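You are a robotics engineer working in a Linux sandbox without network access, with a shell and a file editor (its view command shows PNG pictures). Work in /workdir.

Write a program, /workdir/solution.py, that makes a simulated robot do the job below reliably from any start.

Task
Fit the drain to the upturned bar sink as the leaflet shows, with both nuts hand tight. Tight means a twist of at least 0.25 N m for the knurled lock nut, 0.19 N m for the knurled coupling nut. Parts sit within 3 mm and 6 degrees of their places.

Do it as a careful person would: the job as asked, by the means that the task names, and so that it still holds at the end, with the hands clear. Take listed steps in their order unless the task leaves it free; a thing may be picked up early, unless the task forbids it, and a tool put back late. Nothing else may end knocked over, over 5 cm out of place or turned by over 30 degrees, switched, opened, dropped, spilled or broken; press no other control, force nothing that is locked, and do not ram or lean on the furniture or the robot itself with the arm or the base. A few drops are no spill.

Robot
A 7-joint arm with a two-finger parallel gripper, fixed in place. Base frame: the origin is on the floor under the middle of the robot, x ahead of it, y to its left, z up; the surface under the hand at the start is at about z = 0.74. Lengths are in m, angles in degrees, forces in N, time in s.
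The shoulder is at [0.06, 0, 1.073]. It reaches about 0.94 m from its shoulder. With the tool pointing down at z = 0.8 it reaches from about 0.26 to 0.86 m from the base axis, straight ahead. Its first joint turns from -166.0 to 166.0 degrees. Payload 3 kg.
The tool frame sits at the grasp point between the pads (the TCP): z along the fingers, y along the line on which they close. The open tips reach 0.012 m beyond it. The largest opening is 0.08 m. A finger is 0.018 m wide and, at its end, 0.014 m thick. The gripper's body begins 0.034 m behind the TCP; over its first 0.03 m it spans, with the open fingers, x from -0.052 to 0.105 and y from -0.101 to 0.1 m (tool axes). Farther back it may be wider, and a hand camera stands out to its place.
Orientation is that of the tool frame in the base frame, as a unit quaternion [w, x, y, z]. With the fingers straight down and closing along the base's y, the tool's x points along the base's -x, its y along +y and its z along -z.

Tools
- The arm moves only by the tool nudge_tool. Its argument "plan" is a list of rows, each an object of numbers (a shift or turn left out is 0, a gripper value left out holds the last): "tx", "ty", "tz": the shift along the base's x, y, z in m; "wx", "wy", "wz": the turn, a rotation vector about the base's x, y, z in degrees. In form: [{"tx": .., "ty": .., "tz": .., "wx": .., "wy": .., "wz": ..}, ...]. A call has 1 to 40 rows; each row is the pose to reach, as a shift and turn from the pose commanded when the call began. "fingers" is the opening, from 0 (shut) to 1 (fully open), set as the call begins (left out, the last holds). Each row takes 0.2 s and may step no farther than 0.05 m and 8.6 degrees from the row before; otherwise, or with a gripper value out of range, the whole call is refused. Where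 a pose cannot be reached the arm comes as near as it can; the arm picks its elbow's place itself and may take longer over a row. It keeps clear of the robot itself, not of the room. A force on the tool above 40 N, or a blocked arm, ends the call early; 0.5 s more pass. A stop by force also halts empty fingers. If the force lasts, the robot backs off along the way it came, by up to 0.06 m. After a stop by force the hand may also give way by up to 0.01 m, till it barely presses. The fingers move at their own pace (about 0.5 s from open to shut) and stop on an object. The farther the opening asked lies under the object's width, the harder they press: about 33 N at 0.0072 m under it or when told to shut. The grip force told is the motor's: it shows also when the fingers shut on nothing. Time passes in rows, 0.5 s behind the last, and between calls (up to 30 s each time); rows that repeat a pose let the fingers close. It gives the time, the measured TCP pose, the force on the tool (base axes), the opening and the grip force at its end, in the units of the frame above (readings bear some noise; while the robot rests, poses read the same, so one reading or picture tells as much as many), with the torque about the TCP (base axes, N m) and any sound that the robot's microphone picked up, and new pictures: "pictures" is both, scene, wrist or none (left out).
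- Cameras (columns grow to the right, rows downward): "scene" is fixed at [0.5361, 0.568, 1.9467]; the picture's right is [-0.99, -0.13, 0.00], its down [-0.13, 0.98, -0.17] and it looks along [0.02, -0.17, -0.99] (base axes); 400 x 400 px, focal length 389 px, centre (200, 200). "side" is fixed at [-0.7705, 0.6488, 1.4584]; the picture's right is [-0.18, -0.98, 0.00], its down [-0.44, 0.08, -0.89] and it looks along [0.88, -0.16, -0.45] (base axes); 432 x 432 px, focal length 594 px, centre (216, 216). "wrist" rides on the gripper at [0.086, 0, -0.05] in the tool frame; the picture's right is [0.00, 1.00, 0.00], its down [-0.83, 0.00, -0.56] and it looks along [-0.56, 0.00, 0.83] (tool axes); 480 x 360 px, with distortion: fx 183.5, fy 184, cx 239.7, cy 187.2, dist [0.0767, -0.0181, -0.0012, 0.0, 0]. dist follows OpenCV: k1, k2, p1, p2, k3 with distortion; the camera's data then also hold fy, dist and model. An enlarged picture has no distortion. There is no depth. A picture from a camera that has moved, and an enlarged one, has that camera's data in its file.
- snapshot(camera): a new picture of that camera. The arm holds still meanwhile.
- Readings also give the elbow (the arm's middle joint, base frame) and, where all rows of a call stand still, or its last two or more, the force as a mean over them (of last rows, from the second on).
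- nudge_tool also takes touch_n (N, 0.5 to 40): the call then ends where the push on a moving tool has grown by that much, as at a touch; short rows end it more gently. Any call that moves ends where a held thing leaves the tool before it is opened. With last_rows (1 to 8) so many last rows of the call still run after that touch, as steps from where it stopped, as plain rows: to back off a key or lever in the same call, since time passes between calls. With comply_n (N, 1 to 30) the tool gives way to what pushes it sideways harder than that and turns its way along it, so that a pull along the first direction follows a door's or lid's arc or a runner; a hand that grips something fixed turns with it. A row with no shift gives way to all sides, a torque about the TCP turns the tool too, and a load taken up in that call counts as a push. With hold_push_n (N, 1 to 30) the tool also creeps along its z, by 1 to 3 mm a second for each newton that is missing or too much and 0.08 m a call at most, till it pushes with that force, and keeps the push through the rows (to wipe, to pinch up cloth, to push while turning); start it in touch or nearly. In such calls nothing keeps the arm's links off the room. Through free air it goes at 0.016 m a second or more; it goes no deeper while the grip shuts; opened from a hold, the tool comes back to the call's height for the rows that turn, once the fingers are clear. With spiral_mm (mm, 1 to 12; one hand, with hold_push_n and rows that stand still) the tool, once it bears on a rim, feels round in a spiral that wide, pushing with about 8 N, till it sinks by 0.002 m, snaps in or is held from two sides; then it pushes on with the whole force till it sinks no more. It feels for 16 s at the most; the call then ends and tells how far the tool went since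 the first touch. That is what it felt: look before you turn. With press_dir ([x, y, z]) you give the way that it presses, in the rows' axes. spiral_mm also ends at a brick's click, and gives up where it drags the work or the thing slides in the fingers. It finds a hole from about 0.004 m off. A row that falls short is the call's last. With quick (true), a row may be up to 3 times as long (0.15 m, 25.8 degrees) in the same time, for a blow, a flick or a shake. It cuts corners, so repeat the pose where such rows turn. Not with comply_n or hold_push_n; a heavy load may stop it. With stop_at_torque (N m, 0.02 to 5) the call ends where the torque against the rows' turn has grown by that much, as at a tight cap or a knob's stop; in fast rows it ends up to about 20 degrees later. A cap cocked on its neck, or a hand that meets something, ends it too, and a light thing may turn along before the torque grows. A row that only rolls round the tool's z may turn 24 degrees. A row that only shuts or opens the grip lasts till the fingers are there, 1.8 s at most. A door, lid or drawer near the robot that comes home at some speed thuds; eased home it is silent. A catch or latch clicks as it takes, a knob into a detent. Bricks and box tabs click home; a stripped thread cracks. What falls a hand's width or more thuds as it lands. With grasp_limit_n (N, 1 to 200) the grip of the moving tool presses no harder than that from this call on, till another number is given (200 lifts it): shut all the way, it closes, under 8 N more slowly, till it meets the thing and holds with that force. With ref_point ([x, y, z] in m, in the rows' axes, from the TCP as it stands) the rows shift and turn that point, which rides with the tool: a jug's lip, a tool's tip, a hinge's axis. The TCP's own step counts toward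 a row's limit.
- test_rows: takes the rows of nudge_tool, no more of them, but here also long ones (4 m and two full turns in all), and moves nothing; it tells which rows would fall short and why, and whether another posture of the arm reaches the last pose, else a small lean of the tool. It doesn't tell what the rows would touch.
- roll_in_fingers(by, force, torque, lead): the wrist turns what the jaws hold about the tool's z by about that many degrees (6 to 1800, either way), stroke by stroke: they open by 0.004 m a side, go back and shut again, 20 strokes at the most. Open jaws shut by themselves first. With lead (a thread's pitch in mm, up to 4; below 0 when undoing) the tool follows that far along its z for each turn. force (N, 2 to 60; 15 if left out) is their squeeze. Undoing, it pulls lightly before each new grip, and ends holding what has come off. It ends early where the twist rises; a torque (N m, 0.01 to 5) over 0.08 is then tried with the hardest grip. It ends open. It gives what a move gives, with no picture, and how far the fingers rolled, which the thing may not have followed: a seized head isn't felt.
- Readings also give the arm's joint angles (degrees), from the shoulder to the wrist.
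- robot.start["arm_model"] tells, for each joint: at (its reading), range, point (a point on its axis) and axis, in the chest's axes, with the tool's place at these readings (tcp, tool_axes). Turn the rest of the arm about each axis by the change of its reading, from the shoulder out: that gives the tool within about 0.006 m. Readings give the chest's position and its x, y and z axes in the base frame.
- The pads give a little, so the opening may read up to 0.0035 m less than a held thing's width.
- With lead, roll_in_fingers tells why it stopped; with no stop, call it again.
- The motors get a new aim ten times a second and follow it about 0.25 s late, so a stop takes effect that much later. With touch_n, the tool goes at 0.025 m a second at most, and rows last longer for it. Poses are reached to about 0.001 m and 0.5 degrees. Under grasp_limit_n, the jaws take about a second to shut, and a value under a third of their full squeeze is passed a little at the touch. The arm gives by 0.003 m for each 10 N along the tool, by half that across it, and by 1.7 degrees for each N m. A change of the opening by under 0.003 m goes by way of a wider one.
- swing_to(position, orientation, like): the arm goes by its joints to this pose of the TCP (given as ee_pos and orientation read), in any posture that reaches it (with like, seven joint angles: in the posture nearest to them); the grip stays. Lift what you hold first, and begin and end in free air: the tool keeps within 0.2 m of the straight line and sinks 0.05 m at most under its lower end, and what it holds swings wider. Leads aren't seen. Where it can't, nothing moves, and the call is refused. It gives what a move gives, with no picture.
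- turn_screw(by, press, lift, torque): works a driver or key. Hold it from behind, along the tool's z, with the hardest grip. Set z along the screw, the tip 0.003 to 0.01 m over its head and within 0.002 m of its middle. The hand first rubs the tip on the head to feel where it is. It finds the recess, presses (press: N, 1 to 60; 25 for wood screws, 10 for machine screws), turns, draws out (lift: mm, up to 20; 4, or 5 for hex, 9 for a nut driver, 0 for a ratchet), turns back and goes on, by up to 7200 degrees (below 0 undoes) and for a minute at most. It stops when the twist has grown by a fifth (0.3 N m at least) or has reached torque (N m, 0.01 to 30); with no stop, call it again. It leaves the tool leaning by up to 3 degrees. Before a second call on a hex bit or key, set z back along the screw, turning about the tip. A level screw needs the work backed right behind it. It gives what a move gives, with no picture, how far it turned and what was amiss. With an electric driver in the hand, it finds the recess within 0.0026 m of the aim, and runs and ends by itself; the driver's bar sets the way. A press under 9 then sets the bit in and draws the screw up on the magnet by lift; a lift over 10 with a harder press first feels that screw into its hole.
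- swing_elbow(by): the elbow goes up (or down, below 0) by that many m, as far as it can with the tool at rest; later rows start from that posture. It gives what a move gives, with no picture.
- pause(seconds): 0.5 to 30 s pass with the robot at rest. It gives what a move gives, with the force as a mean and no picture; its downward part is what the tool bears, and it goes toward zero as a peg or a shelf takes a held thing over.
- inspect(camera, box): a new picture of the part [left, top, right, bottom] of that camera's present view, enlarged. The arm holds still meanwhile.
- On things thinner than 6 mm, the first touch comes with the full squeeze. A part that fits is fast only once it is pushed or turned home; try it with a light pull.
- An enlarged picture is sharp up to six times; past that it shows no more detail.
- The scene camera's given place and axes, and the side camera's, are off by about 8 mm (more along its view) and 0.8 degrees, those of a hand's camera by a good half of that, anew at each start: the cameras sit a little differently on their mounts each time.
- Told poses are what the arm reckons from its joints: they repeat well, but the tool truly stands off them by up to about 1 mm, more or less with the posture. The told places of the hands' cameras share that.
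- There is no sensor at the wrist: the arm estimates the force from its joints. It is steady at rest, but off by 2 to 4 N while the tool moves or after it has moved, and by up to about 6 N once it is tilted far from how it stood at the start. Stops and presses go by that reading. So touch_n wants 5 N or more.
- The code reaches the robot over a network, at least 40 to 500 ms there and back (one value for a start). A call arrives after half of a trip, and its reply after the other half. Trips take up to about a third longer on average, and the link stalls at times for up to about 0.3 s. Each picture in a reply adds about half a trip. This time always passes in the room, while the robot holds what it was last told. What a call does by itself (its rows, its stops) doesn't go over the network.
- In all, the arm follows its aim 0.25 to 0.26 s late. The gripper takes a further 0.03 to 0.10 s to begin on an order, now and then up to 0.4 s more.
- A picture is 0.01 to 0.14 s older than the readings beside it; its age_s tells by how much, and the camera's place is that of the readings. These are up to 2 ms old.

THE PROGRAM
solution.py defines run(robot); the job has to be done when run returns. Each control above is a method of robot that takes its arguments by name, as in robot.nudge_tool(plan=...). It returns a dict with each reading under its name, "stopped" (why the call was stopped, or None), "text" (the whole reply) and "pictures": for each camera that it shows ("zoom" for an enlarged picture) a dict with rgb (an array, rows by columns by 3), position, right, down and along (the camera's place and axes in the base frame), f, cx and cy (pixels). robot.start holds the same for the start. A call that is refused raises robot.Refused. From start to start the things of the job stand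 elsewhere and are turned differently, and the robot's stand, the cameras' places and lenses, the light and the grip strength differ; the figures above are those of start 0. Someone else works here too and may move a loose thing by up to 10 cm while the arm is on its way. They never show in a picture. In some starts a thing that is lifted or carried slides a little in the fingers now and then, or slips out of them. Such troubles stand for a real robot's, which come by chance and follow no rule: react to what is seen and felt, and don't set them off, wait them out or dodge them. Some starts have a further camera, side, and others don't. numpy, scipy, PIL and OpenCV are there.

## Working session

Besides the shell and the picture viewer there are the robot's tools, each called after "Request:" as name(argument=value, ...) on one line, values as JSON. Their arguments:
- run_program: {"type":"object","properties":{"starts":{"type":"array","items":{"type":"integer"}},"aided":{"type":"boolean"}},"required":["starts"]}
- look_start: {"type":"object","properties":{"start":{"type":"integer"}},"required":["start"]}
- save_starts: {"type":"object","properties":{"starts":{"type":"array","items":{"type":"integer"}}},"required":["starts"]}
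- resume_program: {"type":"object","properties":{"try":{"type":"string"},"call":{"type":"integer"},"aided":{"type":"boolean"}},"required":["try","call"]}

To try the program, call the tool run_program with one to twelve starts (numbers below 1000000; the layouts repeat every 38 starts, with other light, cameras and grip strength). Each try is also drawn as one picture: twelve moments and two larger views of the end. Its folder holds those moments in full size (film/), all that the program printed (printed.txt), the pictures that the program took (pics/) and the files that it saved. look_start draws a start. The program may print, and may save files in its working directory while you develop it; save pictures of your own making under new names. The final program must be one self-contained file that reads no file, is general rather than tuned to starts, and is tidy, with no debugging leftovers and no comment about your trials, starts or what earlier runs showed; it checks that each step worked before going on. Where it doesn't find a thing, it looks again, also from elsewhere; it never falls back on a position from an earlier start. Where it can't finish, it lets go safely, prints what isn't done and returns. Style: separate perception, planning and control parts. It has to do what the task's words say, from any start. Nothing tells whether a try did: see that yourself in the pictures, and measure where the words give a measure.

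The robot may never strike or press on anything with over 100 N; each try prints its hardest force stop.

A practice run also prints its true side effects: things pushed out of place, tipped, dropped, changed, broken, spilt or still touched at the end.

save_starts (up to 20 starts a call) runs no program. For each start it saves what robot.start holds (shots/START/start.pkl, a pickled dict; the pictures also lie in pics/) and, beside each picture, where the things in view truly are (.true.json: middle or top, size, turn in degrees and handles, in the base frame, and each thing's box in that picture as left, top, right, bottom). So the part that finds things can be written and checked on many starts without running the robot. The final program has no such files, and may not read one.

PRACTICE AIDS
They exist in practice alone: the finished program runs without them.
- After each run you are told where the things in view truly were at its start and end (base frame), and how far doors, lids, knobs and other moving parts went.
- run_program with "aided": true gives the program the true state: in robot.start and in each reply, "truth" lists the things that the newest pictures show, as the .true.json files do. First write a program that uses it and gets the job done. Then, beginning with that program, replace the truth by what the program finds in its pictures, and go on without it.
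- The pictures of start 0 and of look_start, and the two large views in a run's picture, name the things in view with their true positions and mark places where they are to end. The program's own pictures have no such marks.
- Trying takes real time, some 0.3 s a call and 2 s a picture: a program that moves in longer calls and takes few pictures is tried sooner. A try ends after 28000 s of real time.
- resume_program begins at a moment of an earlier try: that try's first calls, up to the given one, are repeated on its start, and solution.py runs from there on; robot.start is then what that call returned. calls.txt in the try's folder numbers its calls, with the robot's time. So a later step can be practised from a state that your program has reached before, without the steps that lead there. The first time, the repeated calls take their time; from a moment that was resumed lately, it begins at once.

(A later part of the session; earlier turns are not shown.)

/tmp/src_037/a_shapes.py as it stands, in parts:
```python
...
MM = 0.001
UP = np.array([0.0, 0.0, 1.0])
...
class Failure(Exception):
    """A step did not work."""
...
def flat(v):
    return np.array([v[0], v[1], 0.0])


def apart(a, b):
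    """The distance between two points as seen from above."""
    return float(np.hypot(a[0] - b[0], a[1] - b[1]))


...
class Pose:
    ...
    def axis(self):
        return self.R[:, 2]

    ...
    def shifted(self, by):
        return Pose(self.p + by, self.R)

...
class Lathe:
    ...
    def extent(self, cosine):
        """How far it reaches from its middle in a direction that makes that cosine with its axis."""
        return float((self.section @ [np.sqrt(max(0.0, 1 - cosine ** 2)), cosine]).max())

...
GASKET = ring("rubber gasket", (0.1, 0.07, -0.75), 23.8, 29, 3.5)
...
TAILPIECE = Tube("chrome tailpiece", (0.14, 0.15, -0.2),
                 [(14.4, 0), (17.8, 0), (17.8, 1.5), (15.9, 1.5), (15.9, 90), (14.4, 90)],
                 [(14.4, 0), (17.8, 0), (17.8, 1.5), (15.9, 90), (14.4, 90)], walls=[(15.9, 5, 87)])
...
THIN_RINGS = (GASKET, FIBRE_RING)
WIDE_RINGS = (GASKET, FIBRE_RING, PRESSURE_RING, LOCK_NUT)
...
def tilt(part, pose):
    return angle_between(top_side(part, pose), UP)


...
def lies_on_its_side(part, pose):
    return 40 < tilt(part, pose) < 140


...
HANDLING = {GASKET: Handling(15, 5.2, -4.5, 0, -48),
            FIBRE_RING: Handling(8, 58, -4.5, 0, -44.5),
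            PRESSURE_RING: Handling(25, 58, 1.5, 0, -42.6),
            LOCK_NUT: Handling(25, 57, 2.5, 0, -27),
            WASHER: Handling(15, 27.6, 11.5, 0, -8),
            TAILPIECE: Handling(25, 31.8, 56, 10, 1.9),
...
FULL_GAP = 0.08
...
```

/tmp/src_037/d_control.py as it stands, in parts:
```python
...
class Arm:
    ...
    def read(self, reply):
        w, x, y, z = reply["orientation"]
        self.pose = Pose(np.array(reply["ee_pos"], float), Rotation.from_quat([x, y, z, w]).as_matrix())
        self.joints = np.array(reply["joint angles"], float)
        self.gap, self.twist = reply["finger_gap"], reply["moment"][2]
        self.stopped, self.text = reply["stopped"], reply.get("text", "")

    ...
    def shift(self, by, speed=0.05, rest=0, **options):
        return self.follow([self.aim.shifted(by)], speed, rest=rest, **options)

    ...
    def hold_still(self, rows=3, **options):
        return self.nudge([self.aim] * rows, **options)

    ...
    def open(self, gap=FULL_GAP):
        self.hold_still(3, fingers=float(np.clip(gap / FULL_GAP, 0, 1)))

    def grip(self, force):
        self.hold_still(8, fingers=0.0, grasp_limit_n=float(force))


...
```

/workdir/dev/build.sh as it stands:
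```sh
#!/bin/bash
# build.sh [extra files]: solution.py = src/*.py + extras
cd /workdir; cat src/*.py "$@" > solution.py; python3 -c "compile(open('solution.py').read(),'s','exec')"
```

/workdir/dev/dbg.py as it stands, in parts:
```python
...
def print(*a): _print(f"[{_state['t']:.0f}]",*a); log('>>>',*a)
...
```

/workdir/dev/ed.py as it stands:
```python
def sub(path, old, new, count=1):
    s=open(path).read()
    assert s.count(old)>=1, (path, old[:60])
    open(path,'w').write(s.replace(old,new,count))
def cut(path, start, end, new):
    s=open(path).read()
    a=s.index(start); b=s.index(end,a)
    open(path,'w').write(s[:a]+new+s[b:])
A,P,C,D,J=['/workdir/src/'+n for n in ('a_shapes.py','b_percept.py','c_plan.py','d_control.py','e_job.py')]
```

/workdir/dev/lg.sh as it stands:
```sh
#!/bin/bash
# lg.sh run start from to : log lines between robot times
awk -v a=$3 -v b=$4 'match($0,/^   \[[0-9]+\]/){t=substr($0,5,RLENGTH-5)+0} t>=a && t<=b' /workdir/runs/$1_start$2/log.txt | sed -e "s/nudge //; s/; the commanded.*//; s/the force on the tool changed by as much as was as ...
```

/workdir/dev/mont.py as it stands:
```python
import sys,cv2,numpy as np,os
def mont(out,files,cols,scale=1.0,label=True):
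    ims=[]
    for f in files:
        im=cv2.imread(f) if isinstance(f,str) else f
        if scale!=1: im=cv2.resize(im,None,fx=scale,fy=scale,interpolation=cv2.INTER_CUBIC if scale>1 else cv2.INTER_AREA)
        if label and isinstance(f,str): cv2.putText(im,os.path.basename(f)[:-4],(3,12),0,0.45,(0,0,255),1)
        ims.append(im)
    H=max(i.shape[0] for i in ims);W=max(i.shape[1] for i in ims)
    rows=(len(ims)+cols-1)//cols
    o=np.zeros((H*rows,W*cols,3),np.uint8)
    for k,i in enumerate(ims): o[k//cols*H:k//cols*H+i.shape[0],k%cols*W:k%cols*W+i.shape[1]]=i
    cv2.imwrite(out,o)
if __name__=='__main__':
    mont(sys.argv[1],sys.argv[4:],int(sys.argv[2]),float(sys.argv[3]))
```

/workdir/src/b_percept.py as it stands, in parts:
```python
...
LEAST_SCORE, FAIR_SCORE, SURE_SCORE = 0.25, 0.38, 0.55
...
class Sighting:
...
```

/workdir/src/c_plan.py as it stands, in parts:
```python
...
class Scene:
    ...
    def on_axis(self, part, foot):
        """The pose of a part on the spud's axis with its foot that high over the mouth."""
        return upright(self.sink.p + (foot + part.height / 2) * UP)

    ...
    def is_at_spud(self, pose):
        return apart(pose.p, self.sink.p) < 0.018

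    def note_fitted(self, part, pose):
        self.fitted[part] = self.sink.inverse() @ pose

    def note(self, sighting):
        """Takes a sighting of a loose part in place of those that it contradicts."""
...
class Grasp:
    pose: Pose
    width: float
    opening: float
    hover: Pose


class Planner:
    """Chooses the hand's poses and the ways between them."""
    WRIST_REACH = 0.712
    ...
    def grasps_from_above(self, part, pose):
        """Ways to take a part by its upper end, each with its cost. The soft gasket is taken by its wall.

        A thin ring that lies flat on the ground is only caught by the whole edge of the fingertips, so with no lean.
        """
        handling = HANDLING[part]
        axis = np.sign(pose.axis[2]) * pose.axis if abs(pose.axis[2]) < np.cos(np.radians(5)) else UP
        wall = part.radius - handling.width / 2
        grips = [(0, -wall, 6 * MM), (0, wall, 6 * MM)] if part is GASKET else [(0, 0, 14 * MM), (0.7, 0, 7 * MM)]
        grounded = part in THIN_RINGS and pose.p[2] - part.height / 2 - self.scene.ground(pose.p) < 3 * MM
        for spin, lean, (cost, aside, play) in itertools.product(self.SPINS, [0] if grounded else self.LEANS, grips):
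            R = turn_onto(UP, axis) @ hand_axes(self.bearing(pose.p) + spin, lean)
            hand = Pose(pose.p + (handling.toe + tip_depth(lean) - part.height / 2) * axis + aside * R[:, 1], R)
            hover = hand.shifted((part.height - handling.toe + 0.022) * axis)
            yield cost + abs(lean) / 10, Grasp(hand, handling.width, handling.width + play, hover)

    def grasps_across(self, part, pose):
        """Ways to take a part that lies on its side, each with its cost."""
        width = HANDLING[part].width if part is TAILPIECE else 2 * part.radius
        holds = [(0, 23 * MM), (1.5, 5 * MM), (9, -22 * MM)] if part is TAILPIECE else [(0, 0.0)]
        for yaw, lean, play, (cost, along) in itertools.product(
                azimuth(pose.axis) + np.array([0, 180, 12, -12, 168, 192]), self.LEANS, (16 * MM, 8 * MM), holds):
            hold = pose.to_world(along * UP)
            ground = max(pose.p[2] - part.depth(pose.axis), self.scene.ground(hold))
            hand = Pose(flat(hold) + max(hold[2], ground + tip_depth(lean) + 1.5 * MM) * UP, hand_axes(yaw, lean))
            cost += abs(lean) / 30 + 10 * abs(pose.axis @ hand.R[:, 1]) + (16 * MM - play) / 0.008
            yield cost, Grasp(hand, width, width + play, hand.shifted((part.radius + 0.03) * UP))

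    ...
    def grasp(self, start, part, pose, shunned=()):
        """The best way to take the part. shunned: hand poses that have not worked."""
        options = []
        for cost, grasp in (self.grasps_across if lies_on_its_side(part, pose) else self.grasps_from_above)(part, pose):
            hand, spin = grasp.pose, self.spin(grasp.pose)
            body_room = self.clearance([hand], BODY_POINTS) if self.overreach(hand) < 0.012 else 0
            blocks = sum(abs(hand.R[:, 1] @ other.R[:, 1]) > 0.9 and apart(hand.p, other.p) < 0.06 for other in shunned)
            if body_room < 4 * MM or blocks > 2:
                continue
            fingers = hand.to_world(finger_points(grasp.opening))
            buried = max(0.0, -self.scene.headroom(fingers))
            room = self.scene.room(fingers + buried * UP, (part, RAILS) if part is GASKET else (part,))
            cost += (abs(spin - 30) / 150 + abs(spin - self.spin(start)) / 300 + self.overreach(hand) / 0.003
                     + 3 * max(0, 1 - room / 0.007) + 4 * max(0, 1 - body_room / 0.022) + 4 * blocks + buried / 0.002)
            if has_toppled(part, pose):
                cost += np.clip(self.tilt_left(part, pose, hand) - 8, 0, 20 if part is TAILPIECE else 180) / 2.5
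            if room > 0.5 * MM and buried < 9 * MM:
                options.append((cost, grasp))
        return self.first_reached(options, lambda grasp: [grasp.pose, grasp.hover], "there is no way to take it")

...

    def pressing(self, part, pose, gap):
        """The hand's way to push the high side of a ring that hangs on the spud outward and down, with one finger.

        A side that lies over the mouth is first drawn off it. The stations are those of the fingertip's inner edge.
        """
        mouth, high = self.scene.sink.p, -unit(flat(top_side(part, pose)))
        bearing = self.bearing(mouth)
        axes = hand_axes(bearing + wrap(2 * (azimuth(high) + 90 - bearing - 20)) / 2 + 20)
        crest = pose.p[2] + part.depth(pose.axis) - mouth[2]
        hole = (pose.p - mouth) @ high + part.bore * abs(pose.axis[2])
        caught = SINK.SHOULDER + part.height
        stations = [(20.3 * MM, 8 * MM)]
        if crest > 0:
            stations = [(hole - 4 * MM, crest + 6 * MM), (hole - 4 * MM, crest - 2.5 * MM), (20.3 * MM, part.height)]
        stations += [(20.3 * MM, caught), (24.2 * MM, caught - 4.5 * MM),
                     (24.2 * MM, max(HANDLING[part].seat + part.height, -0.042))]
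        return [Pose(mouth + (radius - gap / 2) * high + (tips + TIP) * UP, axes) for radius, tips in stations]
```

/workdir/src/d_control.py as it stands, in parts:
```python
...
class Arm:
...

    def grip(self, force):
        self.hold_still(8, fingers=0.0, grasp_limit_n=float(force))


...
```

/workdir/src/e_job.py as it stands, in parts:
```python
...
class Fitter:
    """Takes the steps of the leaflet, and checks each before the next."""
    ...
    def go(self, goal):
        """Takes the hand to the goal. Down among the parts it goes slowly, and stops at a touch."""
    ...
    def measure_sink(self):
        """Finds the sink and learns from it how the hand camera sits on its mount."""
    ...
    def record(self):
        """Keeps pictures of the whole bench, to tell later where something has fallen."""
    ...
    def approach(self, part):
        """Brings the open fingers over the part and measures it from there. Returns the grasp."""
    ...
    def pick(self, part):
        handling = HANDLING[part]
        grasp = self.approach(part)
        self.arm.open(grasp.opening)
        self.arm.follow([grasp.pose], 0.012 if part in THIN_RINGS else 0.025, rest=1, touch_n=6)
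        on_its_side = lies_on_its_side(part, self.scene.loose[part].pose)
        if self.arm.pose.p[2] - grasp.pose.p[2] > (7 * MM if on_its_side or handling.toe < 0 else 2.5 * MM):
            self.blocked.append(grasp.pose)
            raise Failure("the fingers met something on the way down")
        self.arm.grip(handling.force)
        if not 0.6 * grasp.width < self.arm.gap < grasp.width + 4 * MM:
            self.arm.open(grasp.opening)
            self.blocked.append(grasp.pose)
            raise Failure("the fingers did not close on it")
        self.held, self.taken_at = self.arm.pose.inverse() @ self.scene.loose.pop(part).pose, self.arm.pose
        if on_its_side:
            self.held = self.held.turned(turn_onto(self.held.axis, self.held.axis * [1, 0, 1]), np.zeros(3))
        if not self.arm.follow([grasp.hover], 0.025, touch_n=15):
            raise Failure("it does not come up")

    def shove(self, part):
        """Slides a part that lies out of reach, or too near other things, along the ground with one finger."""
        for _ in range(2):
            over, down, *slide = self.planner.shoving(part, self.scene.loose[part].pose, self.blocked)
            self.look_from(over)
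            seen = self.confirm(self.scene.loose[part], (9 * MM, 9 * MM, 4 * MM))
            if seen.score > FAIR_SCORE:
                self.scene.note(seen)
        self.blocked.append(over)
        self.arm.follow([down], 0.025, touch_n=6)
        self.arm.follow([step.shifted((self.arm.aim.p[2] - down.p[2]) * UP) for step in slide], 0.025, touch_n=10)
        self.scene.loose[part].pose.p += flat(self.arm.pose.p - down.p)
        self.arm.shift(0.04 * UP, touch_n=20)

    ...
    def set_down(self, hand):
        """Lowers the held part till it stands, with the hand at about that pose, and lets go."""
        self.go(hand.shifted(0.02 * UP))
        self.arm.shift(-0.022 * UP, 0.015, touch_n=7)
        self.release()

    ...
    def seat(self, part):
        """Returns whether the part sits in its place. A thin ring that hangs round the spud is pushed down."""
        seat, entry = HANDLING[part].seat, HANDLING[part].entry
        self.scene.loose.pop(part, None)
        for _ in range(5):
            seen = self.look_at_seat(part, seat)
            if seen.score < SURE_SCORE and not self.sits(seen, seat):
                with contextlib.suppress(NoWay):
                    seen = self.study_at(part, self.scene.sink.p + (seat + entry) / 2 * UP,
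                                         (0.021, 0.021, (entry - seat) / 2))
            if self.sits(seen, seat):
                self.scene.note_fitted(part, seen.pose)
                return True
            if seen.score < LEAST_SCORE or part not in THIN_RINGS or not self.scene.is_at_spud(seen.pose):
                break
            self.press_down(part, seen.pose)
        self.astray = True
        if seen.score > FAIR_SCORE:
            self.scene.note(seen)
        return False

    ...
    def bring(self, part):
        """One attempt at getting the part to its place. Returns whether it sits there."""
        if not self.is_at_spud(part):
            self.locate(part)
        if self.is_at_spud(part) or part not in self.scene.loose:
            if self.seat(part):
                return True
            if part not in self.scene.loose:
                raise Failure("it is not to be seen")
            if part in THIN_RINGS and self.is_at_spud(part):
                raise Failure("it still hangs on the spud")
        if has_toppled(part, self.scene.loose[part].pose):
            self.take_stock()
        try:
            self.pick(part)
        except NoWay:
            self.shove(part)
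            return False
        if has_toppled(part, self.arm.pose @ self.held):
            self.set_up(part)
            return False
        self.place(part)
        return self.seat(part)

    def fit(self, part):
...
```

View /tmp/m.png

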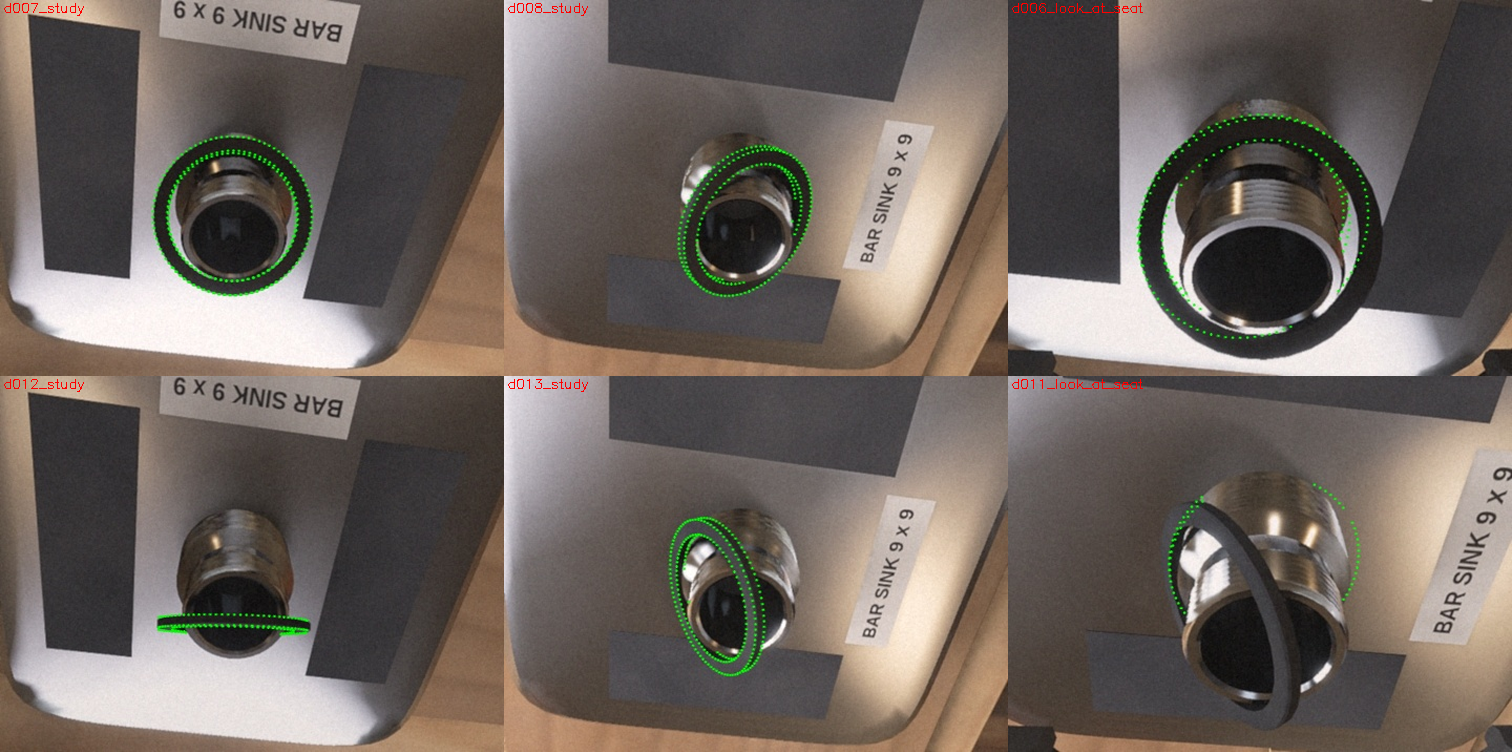

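```bash
cd /workdir && python3 dev/mont.py /tmp/m.png 3 1.05 runs/041_start86/d055*.jpg runs/041_start86/d056*.jpg runs/041_start86/d057*.jpg runs/041_start86/d058*.jpg runs/041_start86/d059*.jpg runs/041_start86/d063*.jpg; grep -E "held|lower|look_at_seat|>>>|setting" runs/040_start86/log.txt | tail -12 | cut -c1-200; bash dev/lg.sh 040 86 410 505 150 | grep -v "spot\|confirm\|NOV" | tail -40
```

```text
  #86 look_at_seat 0.2s scale 3.4: rubber gasket fit 0.41 col 0.42 p[361.1 388.3 875.4] tilt 31.8 err[  2.1  12.3 -20.6] ttilt 53
   [420] nudge n12 {'touch_n': 15} p[358.9 376.5 942.2] F[-4.5  3.2 -1.4] Mz-0.28 g17.4/0.0 j3 -15 stopped in row 11: the held thing left the tool; the commanded pose is now the measured on
>>> The rubber gasket: it slipped out of the fingers.
  #91 look_at_seat 0.1s scale 5.3: rubber gasket fit 0.18 col 0.25 p[355.2 388.9 858. ] tilt 5.1 err[-24.8  57.9  -3. ] ttilt 180
  #92 look_at_seat 0.1s scale 3.2: rubber gasket fit 0.13 col 0.21 p[355.5 389.2 862.3] tilt 11.4 err[-24.5  58.2   1.3] ttilt 180
>>> The rubber gasket: it is not to be seen.
  check_hold 0.7s held [ -0.6 -24.9   9.9] [ -0.1  -0.  -57.3]
  check_hold 0.6s held [ -0.7 -24.9   9.8] [ -0.2   0.  -57.3]
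  lower 3.3s True foot 1.5
  #111 look_at_seat 0.1s scale 5.4: rubber gasket fit 0.63 col 1.00 p[357.2 386.3 861.5] tilt 0.8 err[-0.8  1.3  0.5] ttilt 180
  #112 look_at_seat 0.1s scale 3.2: rubber gasket fit 0.59 col 1.00 p[357.2 386.4 861.2] tilt 0.9 err[-0.8  1.4  0.2] ttilt 180
>>> done
   [446] n22  p[ 480.   130.7 1048.6] F[-3.1  2.  -1.9] Mz-0.16 g79.8/0.0
   [451] n16  p[ 362.2  340.2 1104.5] F[-2.4  0.1 -1.3] Mz-0.27 g79.8/0.0
   [455] n15  p[ 115.2  506.  1049.7] F[-2.3  0.6 -0.3] Mz-0.24 g79.8/0.1
   [459] n15  p[ 367.9  338.1 1019.9] F[-3.   2.5 -0.6] Mz0.01 g79.8/0.2
   [463] n17  p[ 366.9  349.9 1019.7] F[-1.8  1.3 -0.9] Mz-0.08 g79.8/0.0
  #[98, 99] STUDY 3.1s at [373.  344.4 860. ] scale 2.4 rubber gasket fit 0.45 col 1.00 p[379.1 331.7 861.1] tilt 0.8 err[-0.9  0.7  0.1] ttilt 180
   [469] n11  p[ 357.5  331.5 1049.8] F[-2.2  0.8 -1.9] Mz-0.05 g79.8/0.0
  scan 8.6s SCAN lock nut 0.67; ion ring 0.62; ure ring 0.60; ailpiece 0.47; d washer 0.66; ling nut 0.67
  grasp 0.1s polar [437.6  47.8 866.9  58.3   0.   -0. ] open 11 body 17
   [476] n20  p[353.7 324.3 896.8] F[-3.   1.1  0.1] Mz-0.08 g79.8/0.0
  grasp 0.1s polar [437.6  47.8 867.6  58.3   0.   -0. ] open 11 body 18
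   [478] n3  p[353.9 324.3 897.4] F[-2.2  0.4  0.3] Mz0.0 g79.8/0.0
   [482] n3 {fingers: 0.14} p[353.9 324.3 897.3] F[-2.   0.7 -0.5] Mz-0.03 g11.7/0.2
   [485] n14 {touch_n: 6} p[354.3 324.8 871.5] F[-0.6  3.   0. ] Mz-0.13 g11.7/0.1 j3 -10 stopped in row 13: TOUCH
   [487] n8 {fingers: 0.0, N: 15.0} p[354.2 324.7 871.7] F[-2.7  1.  -0.6] Mz-0.07 g4.9/15.2
   [489] n6 {touch_n: 15} p[353.  324.1 898. ] F[-2.2  2.  -1.2] Mz-0.21 g4.9/15.0
  placing 0.6s polar [31.9 -0.3 -0.3]
   [492] n9  p[329.8 388.1 930.3] F[-2.5  1.2  1.1] Mz-0.11 g4.9/15.3
  #106 check_hold 0.1s scale 5.6: rubber gasket fit 0.61 col 1.00 p[354.7 386.3 920.6] tilt 0.4 err[-0.3  1.3  0.6] ttilt 179
  check_hold 0.7s held [ -0.6 -24.9   9.9] [ -0.1  -0.  -57.3]
  #107 check_sink 0.1s scale 2.9: bar sink fit 0.60 col 1.00 p[356.8 386.1 907.6] tilt 0.0 err[-0.2  1.1  0.6] ttilt 0
  placing 0.5s polar [32.5 -0.  -0.1]
   [494] n3  p[331.3 387.4 930.2] F[-1.3  2.5 -0.9] Mz-0.1 g4.9/15.7
  #108 check_hold 0.1s scale 5.6: rubber gasket fit 0.63 col 0.99 p[356.2 386.  920.5] tilt 0.4 err[-0.8  1.   0.5] ttilt 179
  check_hold 0.6s held [ -0.7 -24.9   9.8] [ -0.2   0.  -57.3]
  #109 check_sink 0.1s scale 2.9: bar sink fit 0.60 col 1.00 p[357.  386.3 907.5] tilt 0.0 err[0.  1.3 0.5] ttilt 0
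   [496] n3  p[331.3 387.4 924.9] F[-2.4  0.2  0.3] Mz-0.11 g4.9/15.7
   [497] n3  p[331.9 386.9 925.1] F[-1.4  1.  -0.3] Mz-0.09 g4.9/15.5
   [498] n3  p[332.6 388.  924.8] F[-0.5  1.5 -0.8] Mz-0.22 g4.9/15.3
   [499] n3 {touch_n: 6} p[332.7 388.1 920.8] F[-2.6  1.   1.4] Mz-0.03 g4.9/15.2
  lower 3.3s True foot 1.5
   [501] n3 {fingers: 0.211} p[332.7 388.  920.8] F[-2.8  1.   1.5] Mz-0.06 g16.9/0.2
   [502] n3  p[332.6 387.8 936. ] F[-3.4  2.5 -4.3] Mz-0.31 g16.9/0.1
   [503] n3  p[357.1 385.9 943. ] F[-2.4  0.6 -1.8] Mz-0.32 g16.9/0.0
   [504] n3 {fingers: 1.0} p[357. 386. 943.] F[-2.8  0.1 -1.3] Mz-0.32 g79.8/0.1
  #110 check_sink 0.1s scale 3.1: bar sink fit 0.58 col 1.00 p[356.7 386.1 907.8] tilt 0.0 err[-0.3  1.1  0.8] ttilt 0
  #111 look_at_seat 0.1s scale 5.4: rubber gasket fit 0.63 col 1.00 p[357.2 386.3 861.5] tilt 0.8 err[-0.8  1.3  0.5] ttilt 180
  #112 look_at_seat 0.1s scale 3.2: rubber gasket fit 0.59 col 1.00 p[357.2 386.4 861.2] tilt 0.9 err[-0.8  1.4  0.2] ttilt 180
>>> done
real time 333.892742395401
```

View /tmp/m.png

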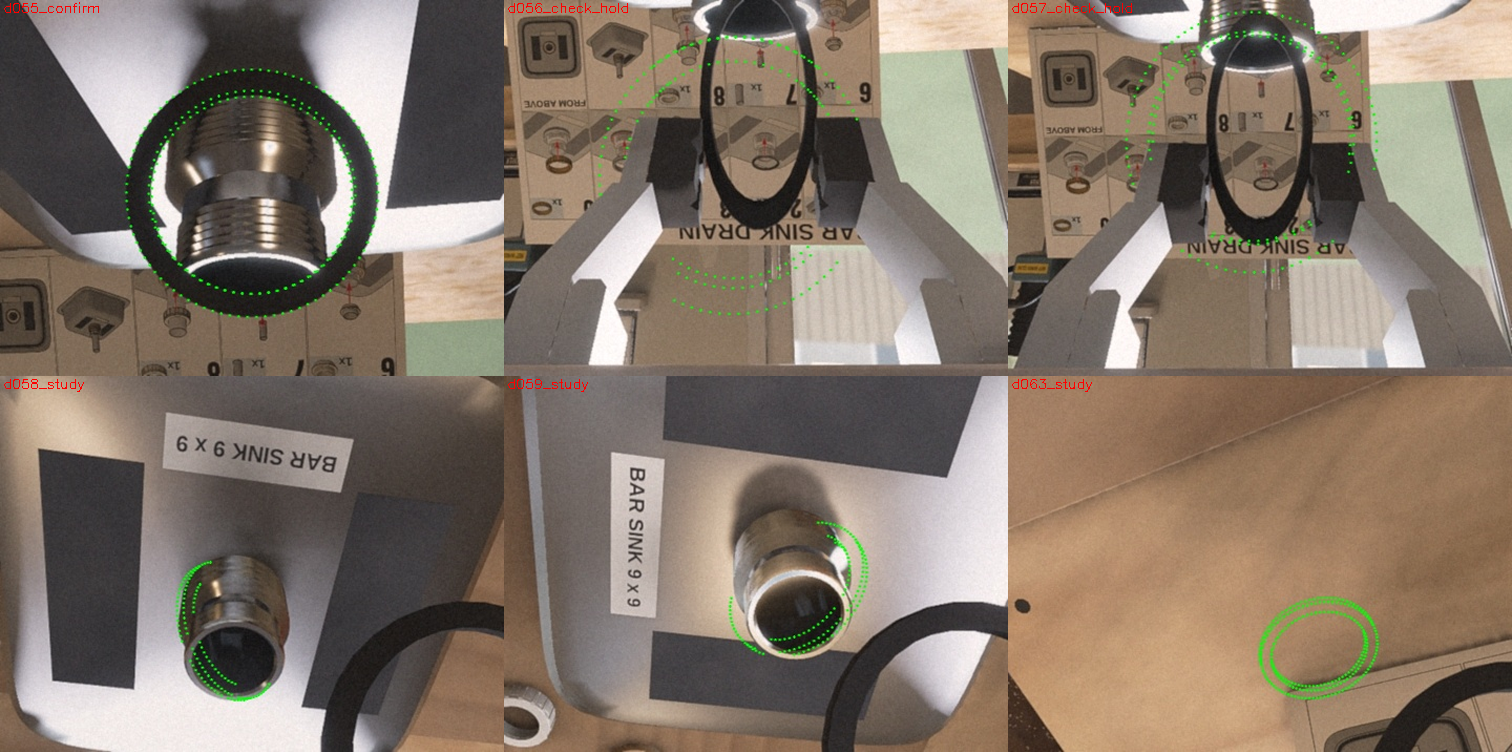

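```bash
cd /workdir && python3 - <<'E'
exec(open('dev/ed.py').read())
old=open('/tmp/src_037/c_plan.py').read()
s=open(C).read()
s=s[:s.index('    def pressing(')]+old[old.index('    def pressing('):]
open(C,'w').write(s)
sub(C,'''        return apart(pose.p, self.sink.p) < 0.018
''','''        return apart(pose.p, self.sink.p) < 0.018

    def is_under_mouth(self, part, pose):
        return self.is_at_spud(pose) and pose.p[2] + part.extent(pose.axis[2]) < self.sink.p[2]
''')
sub(C,'''    hover: Pose

''','''    hover: Pose
    force: float
    across: bool

''')
sub(C,"Grasp(hand, handling.width, handling.width + play, hover)","Grasp(hand, handling.width, handling.width + play, hover, handling.force, False)")
sub(C,'''        """Ways to take a part that lies on its side, each with its cost."""
        width = HANDLING[part].width if part is TAILPIECE else 2 * part.radius
''','''        """Ways to take a part that lies on its side or hangs on the spud, each with its cost.

        The gasket stays nearly round only in the lightest grip.
        """
        width = HANDLING[part].width if part is TAILPIECE else 2 * part.radius
        force = 2.0 if part is GASKET else HANDLING[part].force
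''')
sub(C,"Grasp(hand, width, width + play, hand.shifted((part.radius + 0.03) * UP))","Grasp(hand, width, width + play, hand.shifted((part.radius + 0.03) * UP), force, True)")
sub(C,'''        options = []
        for cost, grasp in (self.grasps_across if lies_on_its_side(part, pose) else self.grasps_from_above)(part, pose):''',
'''        options = []
        hangs = part in WIDE_RINGS and self.scene.is_at_spud(pose) and (part is GASKET or tilt(part, pose) > 15)
        ways = self.grasps_across if hangs or lies_on_its_side(part, pose) else self.grasps_from_above
        for cost, grasp in ways(part, pose):''')
sub(J,"not self.scene.is_at_spud(seen.pose)","not self.scene.is_under_mouth(part, seen.pose)")
sub(J,'''            if part in THIN_RINGS and self.is_at_spud(part):
                raise Failure("it still hangs on the spud")
''','''            if part in THIN_RINGS and self.scene.is_under_mouth(part, self.scene.loose[part].pose):
                raise Failure("it still hangs on the spud")
''')
sub(J,'''        handling = HANDLING[part]
        grasp = self.approach(part)''','''        grasp = self.approach(part)''')
sub(J,'''        on_its_side = lies_on_its_side(part, self.scene.loose[part].pose)
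        if self.arm.pose.p[2] - grasp.pose.p[2] > (7 * MM if on_its_side or handling.toe < 0 else 2.5 * MM):''',
'''        if self.arm.pose.p[2] - grasp.pose.p[2] > (7 * MM if grasp.across or part in THIN_RINGS else 2.5 * MM):''')
sub(J,"self.arm.grip(handling.force)","self.arm.grip(grasp.force)")
sub(J,"        if on_its_side:\n","        if grasp.across:\n")
sub(J,'''        self.go(hand.shifted(0.02 * UP))
        self.arm.shift(-0.022 * UP, 0.015, touch_n=7)''','''        self.go(hand.shifted(0.05 * UP))
        self.arm.shift(-0.052 * UP, 0.015, touch_n=7)''')
sub(J,'''        if seen.score > FAIR_SCORE:
            self.scene.note(seen)
        return False
''','''        if seen.score > LEAST_SCORE:
            self.scene.note(seen)
        return False
''')
E
cat > dev/x2.py <<'E'


def _run(robot):
    f=Fitter(robot); f.measure_sink(); f.record(); f.part=GASKET; f.TRIES=5
    f.scene.note(Sighting(GASKET,f.scene.on_axis(GASKET,0),0.0))
    try: f.fit(GASKET); print('done')
    except Failure as e: print(e)
E
bash dev/build.sh dev/dbg.py dev/x2.py
```

```text
(no output)
```

Request:
resume_program(try="038_start86", call=68, aided=true)

```text
start 86: the program ran to its end; ended at 192 s after 47 calls; force stops 0; side effects: none; picture: runs/044_start86/film.png
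truly, at the start (base frame, m): rubber gasket middle [0.131, 0.513, 0.759], turned -45.0 degrees; fibre friction ring middle [0.067, 0.605, 0.758], turned -45.0 degrees; pressure ring middle [0.255, 0.719, 0.752], turned -50.0 degrees; flanged washer middle [0.527, 0.059, 0.758], turned 151.0 degrees; chrome tailpiece middle [0.547, 0.189, 0.794], turned 144.0 degrees; knurled lock nut middle [0.139, 0.658, 0.755], turned -19.0 degrees; knurled coupling nut middle [0.381, 0.136, 0.757], turned -100.0 degrees; bar sink middle [0.357, 0.385, 0.828], turned -45.0 degrees; drain job board middle [0.35, 0.378, 0.749], turned -45.0 degrees
truly, at the end (base frame, m): rubber gasket middle [0.358, 0.385, 0.861], turned -78.0 degrees; fibre friction ring middle [0.067, 0.605, 0.758], turned -45.0 degrees; pressure ring middle [0.255, 0.719, 0.752], turned -50.0 degrees; flanged washer middle [0.527, 0.059, 0.758], turned 151.0 degrees; chrome tailpiece middle [0.547, 0.189, 0.794], turned 144.0 degrees; knurled lock nut middle [0.139, 0.658, 0.755], turned -19.0 degrees; knurled coupling nut middle [0.381, 0.136, 0.757], turned -100.0 degrees; bar sink middle [0.357, 0.385, 0.828], turned -45.0 degrees; drain job board middle [0.35, 0.378, 0.749], turned -45.0 degrees; drain leaflet middle [0.724, 0.573, 0.873], turned -49.0 degrees
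[185] The rubber gasket: it slipped out of the fingers.
[192] done
```

Request:
resume_program(try="038_start86", call=100, aided=true)

```text
start 86: the program ran to its end; ended at 519 s after 232 calls; force stops 0; side effects: none; picture: runs/045_start86/film.png
truly, at the start (base frame, m): rubber gasket middle [0.131, 0.513, 0.759], turned -45.0 degrees; fibre friction ring middle [0.067, 0.605, 0.758], turned -45.0 degrees; pressure ring middle [0.255, 0.719, 0.752], turned -50.0 degrees; flanged washer middle [0.527, 0.059, 0.758], turned 151.0 degrees; chrome tailpiece middle [0.547, 0.189, 0.794], turned 144.0 degrees; knurled lock nut middle [0.139, 0.658, 0.755], turned -19.0 degrees; knurled coupling nut middle [0.381, 0.136, 0.757], turned -100.0 degrees; bar sink middle [0.357, 0.385, 0.828], turned -45.0 degrees; drain job board middle [0.35, 0.378, 0.749], turned -45.0 degrees
truly, at the end (base frame, m): rubber gasket middle [0.347, 0.381, 0.895], turned -75.0 degrees; fibre friction ring middle [0.067, 0.605, 0.758], turned -45.0 degrees; pressure ring middle [0.255, 0.719, 0.752], turned -50.0 degrees; flanged washer middle [0.527, 0.059, 0.758], turned 151.0 degrees; chrome tailpiece middle [0.547, 0.189, 0.794], turned 144.0 degrees; knurled lock nut middle [0.139, 0.658, 0.755], turned -19.0 degrees; knurled coupling nut middle [0.381, 0.136, 0.757], turned -100.0 degrees; bar sink middle [0.357, 0.385, 0.828], turned -45.0 degrees; drain job board middle [0.35, 0.378, 0.749], turned -45.0 degrees; drain leaflet middle [0.724, 0.573, 0.873], turned -49.0 degrees
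[290] The rubber gasket: it slipped out of the fingers.
[304] The rubber gasket: it is not to be seen.
[412] The rubber gasket: it slipped out of the fingers.
[426] The rubber gasket: it is not to be seen.
[515] The rubber gasket: it slipped out of the fingers.
[519] the rubber gasket could not be fitted
```

```bash
cd /workdir && for r in 044 045; do echo "=== $r"; grep -E "STUDY|>>>|look_at_seat|grasp|held|setting|lower|touch_n': 15|placing" runs/${r}_start86/log.txt | cut -c1-170 | head -36; done
```

```text
=== 044
  #5 look_at_seat 0.1s scale 5.4: rubber gasket fit 0.06 col 0.39 p[357.7 387.9 859.2] tilt 2.4 err[  2.7   5.9 -36.8] ttilt 34
  #6 look_at_seat 0.1s scale 3.8: rubber gasket fit 0.38 col 0.54 p[356.  384.  893.3] tilt 21.7 err[ 1.   2.  -2.7] ttilt 34
  #[7, 8] STUDY 4.8s at [356.4 386.  884.2] scale 2.4 rubber gasket fit 0.54 col 1.00 p[354.5 382.7 897.1] tilt 35.7 err[-0.5  0.7  1.1] ttilt 34
  grasp 0.2s polar [482.9  52.4 897.1  -1.4  -0.   -8. ] open 74 body 20
  grasp 0.1s polar [483.7  52.4 896.4   0.4  -0.   -8. ] open 74 body 20
   [183] nudge n8 {'fingers': 0.0, 'grasp_limit_n': 2.0} p[354.2 383.8 897.1] F[-3.1  0.8 -0.1] Mz-0.43 g57.7/2.9 j3 12 
   [185] nudge n12 {'touch_n': 15} p[354.3 383.1 935.2] F[-1.5  2.8 -1.4] Mz-0.35 g42.6/0.0 j3 13 stopped in row 10: the held thing left the tool; the commanded pose is n
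>>> The rubber gasket: it slipped out of the fingers.
  #11 look_at_seat 0.1s scale 5.4: rubber gasket fit 0.70 col 1.00 p[357.2 385.9 861.1] tilt 2.8 err[-0.8  0.9  0.1] ttilt 0
>>> done
=== 045
  #7 look_at_seat 0.1s scale 5.5: rubber gasket fit 0.29 col 1.00 p[358.8 387.9 865.8] tilt 1.7 err[ 10.8   8.9 -29.2] ttilt 57
  #8 look_at_seat 0.1s scale 3.6: rubber gasket fit 0.36 col 0.83 p[356.6 385.8 880.1] tilt 19.9 err[  8.6   6.8 -14.9] ttilt 57
  #[9, 10] STUDY 4.8s at [356.5 385.5 883.8] scale 2.5 rubber gasket fit 0.49 col 1.00 p[347.4 379.7 895.6] tilt 57.3 err[-0.6  0.7  0.6] ttilt 57
  grasp 0.3s polar [476.2  52.9 895.6 -17.2  -0.  -30. ] open 74 body 19
  grasp 0.3s polar [475.8  52.8 894.9 -14.4  -0.  -30. ] open 74 body 16
   [286] nudge n8 {'fingers': 0.0, 'grasp_limit_n': 2.0} p[348.  378.7 895.3] F[-2.1  3.3 -0.4] Mz-0.23 g57.7/2.9 j3 16 
   [290] nudge n12 {'touch_n': 15} p[348.7 377.9 951.9] F[-3.4  2.6 -0.6] Mz-0.27 g31.5/0.0 j3 15 stopped in row 12: the held thing left the tool; the commanded pose is n
>>> The rubber gasket: it slipped out of the fingers.
  #37 look_at_seat 0.1s scale 5.5: rubber gasket fit 0.27 col 0.98 p[358.6 387.5 866.3] tilt 2.0 err[  9.6   8.5 -29.7] ttilt 54
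  #38 look_at_seat 0.2s scale 3.8: rubber gasket fit 0.44 col 0.35 p[352.9 381.9 891.9] tilt 19.9 err[ 3.9  2.9 -4.1] ttilt 54
  #[39, 40] STUDY 5.7s at [356.2 385.5 884. ] scale 2.4 rubber gasket fit 0.21 col 1.00 p[354.9 385.2 880.8] tilt 48.7 err[  5.9   6.2 -15.2] ttilt 54
>>> The rubber gasket: it is not to be seen.
  #58 look_at_seat 0.1s scale 5.5: rubber gasket fit 0.31 col 0.99 p[358.3 388.  866.3] tilt 3.7 err[  9.3   9.  -29.7] ttilt 54
  #59 look_at_seat 0.2s scale 3.7: rubber gasket fit 0.40 col 0.71 p[354.6 384.1 887.3] tilt 18.8 err[ 5.6  5.1 -8.7] ttilt 54
  #[60, 61] STUDY 4.5s at [356.4 385.8 884. ] scale 2.5 rubber gasket fit 0.50 col 1.00 p[348.4 379.7 896.3] tilt 54.7 err[-0.6  0.7  0.3] ttilt 54
  grasp 0.2s polar [476.8  52.8 896.3 -16.7  -0.  -30. ] open 74 body 19
  grasp 0.2s polar [476.6  52.7 895.2 -14.   -0.  -30. ] open 74 body 16
   [410] nudge n8 {'fingers': 0.0, 'grasp_limit_n': 2.0} p[348.9 379.3 895.4] F[-3.5  4.3  1.6] Mz-0.4 g57.7/2.9 j3 8 
   [412] nudge n12 {'touch_n': 15} p[349.3 378.9 941.3] F[-3.   2.6 -1.4] Mz-0.34 g35.9/0.1 j3 9 stopped in row 11: the held thing left the tool; the commanded pose is no
>>> The rubber gasket: it slipped out of the fingers.
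  #77 look_at_seat 0.1s scale 5.5: rubber gasket fit 0.29 col 0.99 p[358.  387.2 865.8] tilt 3.2 err[ 11.    7.2 -29.2] ttilt 57
  #78 look_at_seat 0.2s scale 3.6: rubber gasket fit 0.41 col 0.89 p[355.2 383.8 884.2] tilt 21.7 err[  8.2   3.8 -10.8] ttilt 57
  #[79, 80] STUDY 4.8s at [356.1 385.6 883.8] scale 2.5 rubber gasket fit 0.24 col 0.94 p[352.8 385.  890.8] tilt 74.8 err[ 5.8  5.  -4.2] ttilt 57
>>> The rubber gasket: it is not to be seen.
  #105 look_at_seat 0.1s scale 5.5: rubber gasket fit 0.09 col 0.29 p[357.1 384.7 861.3] tilt 3.8 err[ 10.1   4.7 -33.7] ttilt 57
  #106 look_at_seat 0.2s scale 3.9: rubber gasket fit 0.36 col 0.96 p[352.1 382.7 893.8] tilt 25.4 err[ 5.1  2.7 -1.2] ttilt 57
  #[107, 108] STUDY 4.6s at [356.5 385.7 883.9] scale 2.4 rubber gasket fit 0.47 col 1.00 p[346.7 380.8 895.3] tilt 57.4 err[-0.3  0.8  0.3] ttilt 57
  grasp 0.2s polar [476.7  53.  895.3 -23.9  -0.  -30. ] open 74 body 19
  grasp 0.2s polar [476.2  53.  894.6 -21.6  -0.  -30. ] open 74 body 16
   [512] nudge n8 {'fingers': 0.0, 'grasp_limit_n': 2.0} p[346.9 380.4 895. ] F[-2.7  2.1  0.1] Mz-0.37 g57.7/3.8 j3 31 
   [515] nudge n12 {'touch_n': 15} p[347.  379.9 937.4] F[-2.   3.2  0.2] Mz-0.5 g39.5/0.1 j3 31 stopped in row 10: the held thing left the tool; the commanded pose is no
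>>> The rubber gasket: it slipped out of the fingers.
>>> the rubber gasket could not be fitted
```

```bash
cd /workdir && python3 - <<'E'
exec(open('dev/ed.py').read())
sub(C,"    force: float\n","    closing: float\n")
sub(C,"hover, handling.force, False)","hover, 0.0, False)")
sub(C,"        The gasket stays nearly round only in the lightest grip.\n","        The fingers close only a little on the gasket, which they would else squash flat.\n")
sub(C,"        force = 2.0 if part is GASKET else HANDLING[part].force\n","        closing = width - 4 * MM if part is GASKET else 0.0\n")
sub(C,"* UP), force, True)","* UP), closing, True)")
sub(J,"self.arm.grip(grasp.force)","self.arm.grip(HANDLING[part].force, grasp.closing)")
sub(D,'''    def grip(self, force):
        self.hold_still(8, fingers=0.0, grasp_limit_n=float(force))''','''    def grip(self, force, gap=0.0):
        self.hold_still(8, fingers=float(gap / FULL_GAP), grasp_limit_n=float(force))''')
E
bash dev/build.sh dev/dbg.py dev/x2.py; cat dev/t13.py | head -40; ls runs/04[0-5]_start86/study*.pkl runs/039_start86/study*.pkl | wc -l
```

```text
from lib import *
import re
from multiprocessing import Pool
np.set_printoptions(precision=2)
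def load(f):
    d=pickle.load(open(f,'rb')); s=int(re.search(r'start(\d+)',f).group(1))%38; sink=sink_of(s); vs=[]
    for rgb,p,R,focal,c in d['views']:
        v=View(dict(rgb=rgb,position=p,right=R[:,0],down=R[:,1],along=R[:,2],f=focal[0],cx=c[0]+.5,cy=c[1]+.5),None,[(SINK,sink)]); vs.append(v)
    return d,vs,Scene(sink),[p for p in PARTS if p.name==d['part']][0]
def support(view,shape,pose):
    points,xy,n=visible_outline(view,shape,pose,1.5*MM)
    w=np.c_[n[:,0]**2-n[:,1]**2,2*n[:,0]*n[:,1]]
    return (sample(view.field(max(0.8,round(0.3*MM*view.scale(pose.p)*2)/2)),xy)*w).sum(axis=1),w
def one(f):
    d,vs,sc,part=load(f); r=study(vs,part,d['place'],sc) if study.__code__.co_argcount>3 else study(vs,part,d['place'])
    if r.fit==0: return f"{f[-20:]} none"
    t=d['truth']; err=np.linalg.norm(r.pose.p-t['centre'])*1000
    per=[];bal=[]
    for v in vs:
        s,w=support(v,part,r.pose); per.append(s.mean()); m=unit(w.mean(axis=0)); a=w@m>0.3
        bal.append([s[a].mean(),s[~a].mean() if (~a).sum()>4 else 0])
    fr=r.pose.to_world(part.frame()); low=(fr[:,2]-sc.ground(fr)).min()
    return f"{'TRUE ' if err<5 else 'false'} {f[-20:]} {part.name[-10:]} fit {r.fit:.2f} col {r.colour:.2f} per {np.array(per)} bal {np.array(bal).ravel()} low {low*1000:.0f} room {sc.room(fr)*1000:.0f} tilt {tilt(part,r.pose):.0f}"
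if __name__=='__main__':
    fs=sorted(sum([glob.glob(f'/workdir/runs/{r}_start*/study*.pkl') for r in sys.argv[1:]],[])); keep=[]; seen=[]
    for f in fs:
        d=pickle.load(open(f,'rb')); k=(os.path.dirname(f),d['part'],*np.round(d['place'][:2]/0.02))
        if k not in seen: seen.append(k); keep.append(f)
    with Pool(2) as pool: print('\n'.join(sorted(pool.map(one,keep))))
164
```

Request:
resume_program(try="038_start86", call=100, aided=true)

```text
start 86: the program ran to its end; ended at 467 s after 188 calls; force stops 0; side effects: none; picture: runs/046_start86/film.png
truly, at the start (base frame, m): rubber gasket middle [0.131, 0.513, 0.759], turned -45.0 degrees; fibre friction ring middle [0.067, 0.605, 0.758], turned -45.0 degrees; pressure ring middle [0.255, 0.719, 0.752], turned -50.0 degrees; flanged washer middle [0.527, 0.059, 0.758], turned 151.0 degrees; chrome tailpiece middle [0.547, 0.189, 0.794], turned 144.0 degrees; knurled lock nut middle [0.139, 0.658, 0.755], turned -19.0 degrees; knurled coupling nut middle [0.381, 0.136, 0.757], turned -100.0 degrees; bar sink middle [0.357, 0.385, 0.828], turned -45.0 degrees; drain job board middle [0.35, 0.378, 0.749], turned -45.0 degrees
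truly, at the end (base frame, m): rubber gasket middle [0.344, 0.376, 0.891], turned -60.0 degrees; fibre friction ring middle [0.067, 0.605, 0.758], turned -45.0 degrees; pressure ring middle [0.255, 0.719, 0.752], turned -50.0 degrees; flanged washer middle [0.527, 0.059, 0.758], turned 151.0 degrees; chrome tailpiece middle [0.547, 0.189, 0.794], turned 144.0 degrees; knurled lock nut middle [0.139, 0.658, 0.755], turned -19.0 degrees; knurled coupling nut middle [0.381, 0.136, 0.757], turned -100.0 degrees; bar sink middle [0.357, 0.385, 0.828], turned -45.0 degrees; drain job board middle [0.35, 0.378, 0.749], turned -45.0 degrees; drain leaflet middle [0.724, 0.573, 0.873], turned -49.0 degrees
[256] The rubber gasket: it slipped out of the fingers.
[293] The rubber gasket: it slipped out of the fingers.
[330] The rubber gasket: it slipped out of the fingers.
[347] The rubber gasket: it is not to be seen.
[463] The rubber gasket: it slipped out of the fingers.
[467] the rubber gasket could not be fitted
```

```bash
cd /workdir && for r in 046; do echo "=== $r"; grep -E "STUDY|>>>|check_hold|grasp|held|setting|lower|touch_n': 15|placing" runs/${r}_start86/log.txt | cut -c1-170 | head -36; done
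```

```text
=== 046
  #[9, 10] STUDY 4.7s at [356.3 385.6 884.8] scale 2.5 rubber gasket fit 0.49 col 1.00 p[347.2 379.7 896.6] tilt 57.3 err[-0.8  0.7  1.6] ttilt 57
  grasp 0.2s polar [476.1  52.9 896.6 -17.1  -0.  -30. ] open 74 body 19
  grasp 0.2s polar [475.5  52.9 895.7 -15.9  -0.  -30. ] open 74 body 16
   [254] nudge n8 {'fingers': 0.675, 'grasp_limit_n': 15.0} p[347.9 379.1 895.4] F[-1.6  2.   0.6] Mz-0.27 g57.5/9.6 j3 7 
   [256] nudge n12 {'touch_n': 15} p[347.8 378.9 925.5] F[-0.6  2.7  1.9] Mz-0.29 g54.1/0.7 j3 7 stopped in row 8: the held thing left the tool; the commanded pose is now
>>> The rubber gasket: it slipped out of the fingers.
  #[28, 29] STUDY 4.9s at [356.2 385.9 884.6] scale 2.5 rubber gasket fit 0.46 col 1.00 p[348.  379.9 897.5] tilt 55.3 err[-1.   0.9  1.5] ttilt 55
  grasp 0.2s polar [476.7  52.8 897.5 -17.6  -0.  -30. ] open 74 body 20
  grasp 0.2s polar [476.1  52.8 895.8 -14.5  -0.  -30. ] open 74 body 17
   [291] nudge n8 {'fingers': 0.675, 'grasp_limit_n': 15.0} p[348.1 379.4 896. ] F[-2.8  2.   0.2] Mz-0.25 g57.5/9.8 j3 45 
   [293] nudge n12 {'touch_n': 15} p[347.7 379.6 925. ] F[-1.3  1.5 -1.3] Mz-0.22 g53.8/0.5 j3 46 stopped in row 8: the held thing left the tool; the commanded pose is no
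>>> The rubber gasket: it slipped out of the fingers.
  #[34, 35] STUDY 4.4s at [356.2 385.7 884.8] scale 2.4 rubber gasket fit 0.48 col 1.00 p[346.3 377.9 895.2] tilt 62.8 err[-0.7  0.9  1.2] ttilt 63
  grasp 0.2s polar [474.1  52.9 895.2 -13.8   0.  -30. ] open 74 body 17
  grasp 0.2s polar [473.5  52.8 894.8 -14.1   0.  -30. ] open 74 body 16
   [328] nudge n8 {'fingers': 0.675, 'grasp_limit_n': 15.0} p[345.8 376.9 894.9] F[-1.9  2.4  0.1] Mz-0.42 g57.5/9.5 j3 113 
   [330] nudge n12 {'touch_n': 15} p[346.4 376.7 922.7] F[-2.1  2.8 -0.2] Mz-0.33 g53.8/0.9 j3 87 stopped in row 8: the held thing left the tool; the commanded pose is no
>>> The rubber gasket: it slipped out of the fingers.
  #[40, 41] STUDY 4.1s at [356.1 385.4 885. ] scale 2.5 rubber gasket fit 0.24 col 1.00 p[347.4 378.5 894. ] tilt 69.8 err[0.4 2.5 1. ] ttilt 64
>>> The rubber gasket: it is not to be seen.
  #[68, 69] STUDY 4.5s at [356.3 385.8 885. ] scale 2.5 rubber gasket fit 0.28 col 1.00 p[354.3 394.1 869.3] tilt 62.2 err[  7.3  18.1 -23.7] ttilt 64
  #[73, 74] STUDY 4.7s at [356.7 385.6 884.8] scale 2.4 rubber gasket fit 0.28 col 1.00 p[346.7 378.4 893.5] tilt 70.3 err[0.7 2.4 0.5] ttilt 65
  grasp 0.2s polar [474.8  52.8 893.5 -10.3   0.  -30. ] open 74 body 14
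  grasp 0.2s polar [472.5  52.8 894.1 -11.8   0.  -30. ] open 74 body 15
   [461] nudge n8 {'fingers': 0.675, 'grasp_limit_n': 15.0} p[345.7 376.1 893.8] F[-2.7  1.5 -0.1] Mz-0.27 g57.2/9.7 j3 115 
   [463] nudge n12 {'touch_n': 15} p[346.1 376.1 920.4] F[-2.2  3.3 -0.8] Mz-0.4 g53.6/1.4 j3 89 stopped in row 7: the held thing left the tool; the commanded pose is now
>>> The rubber gasket: it slipped out of the fingers.
>>> the rubber gasket could not be fitted
```

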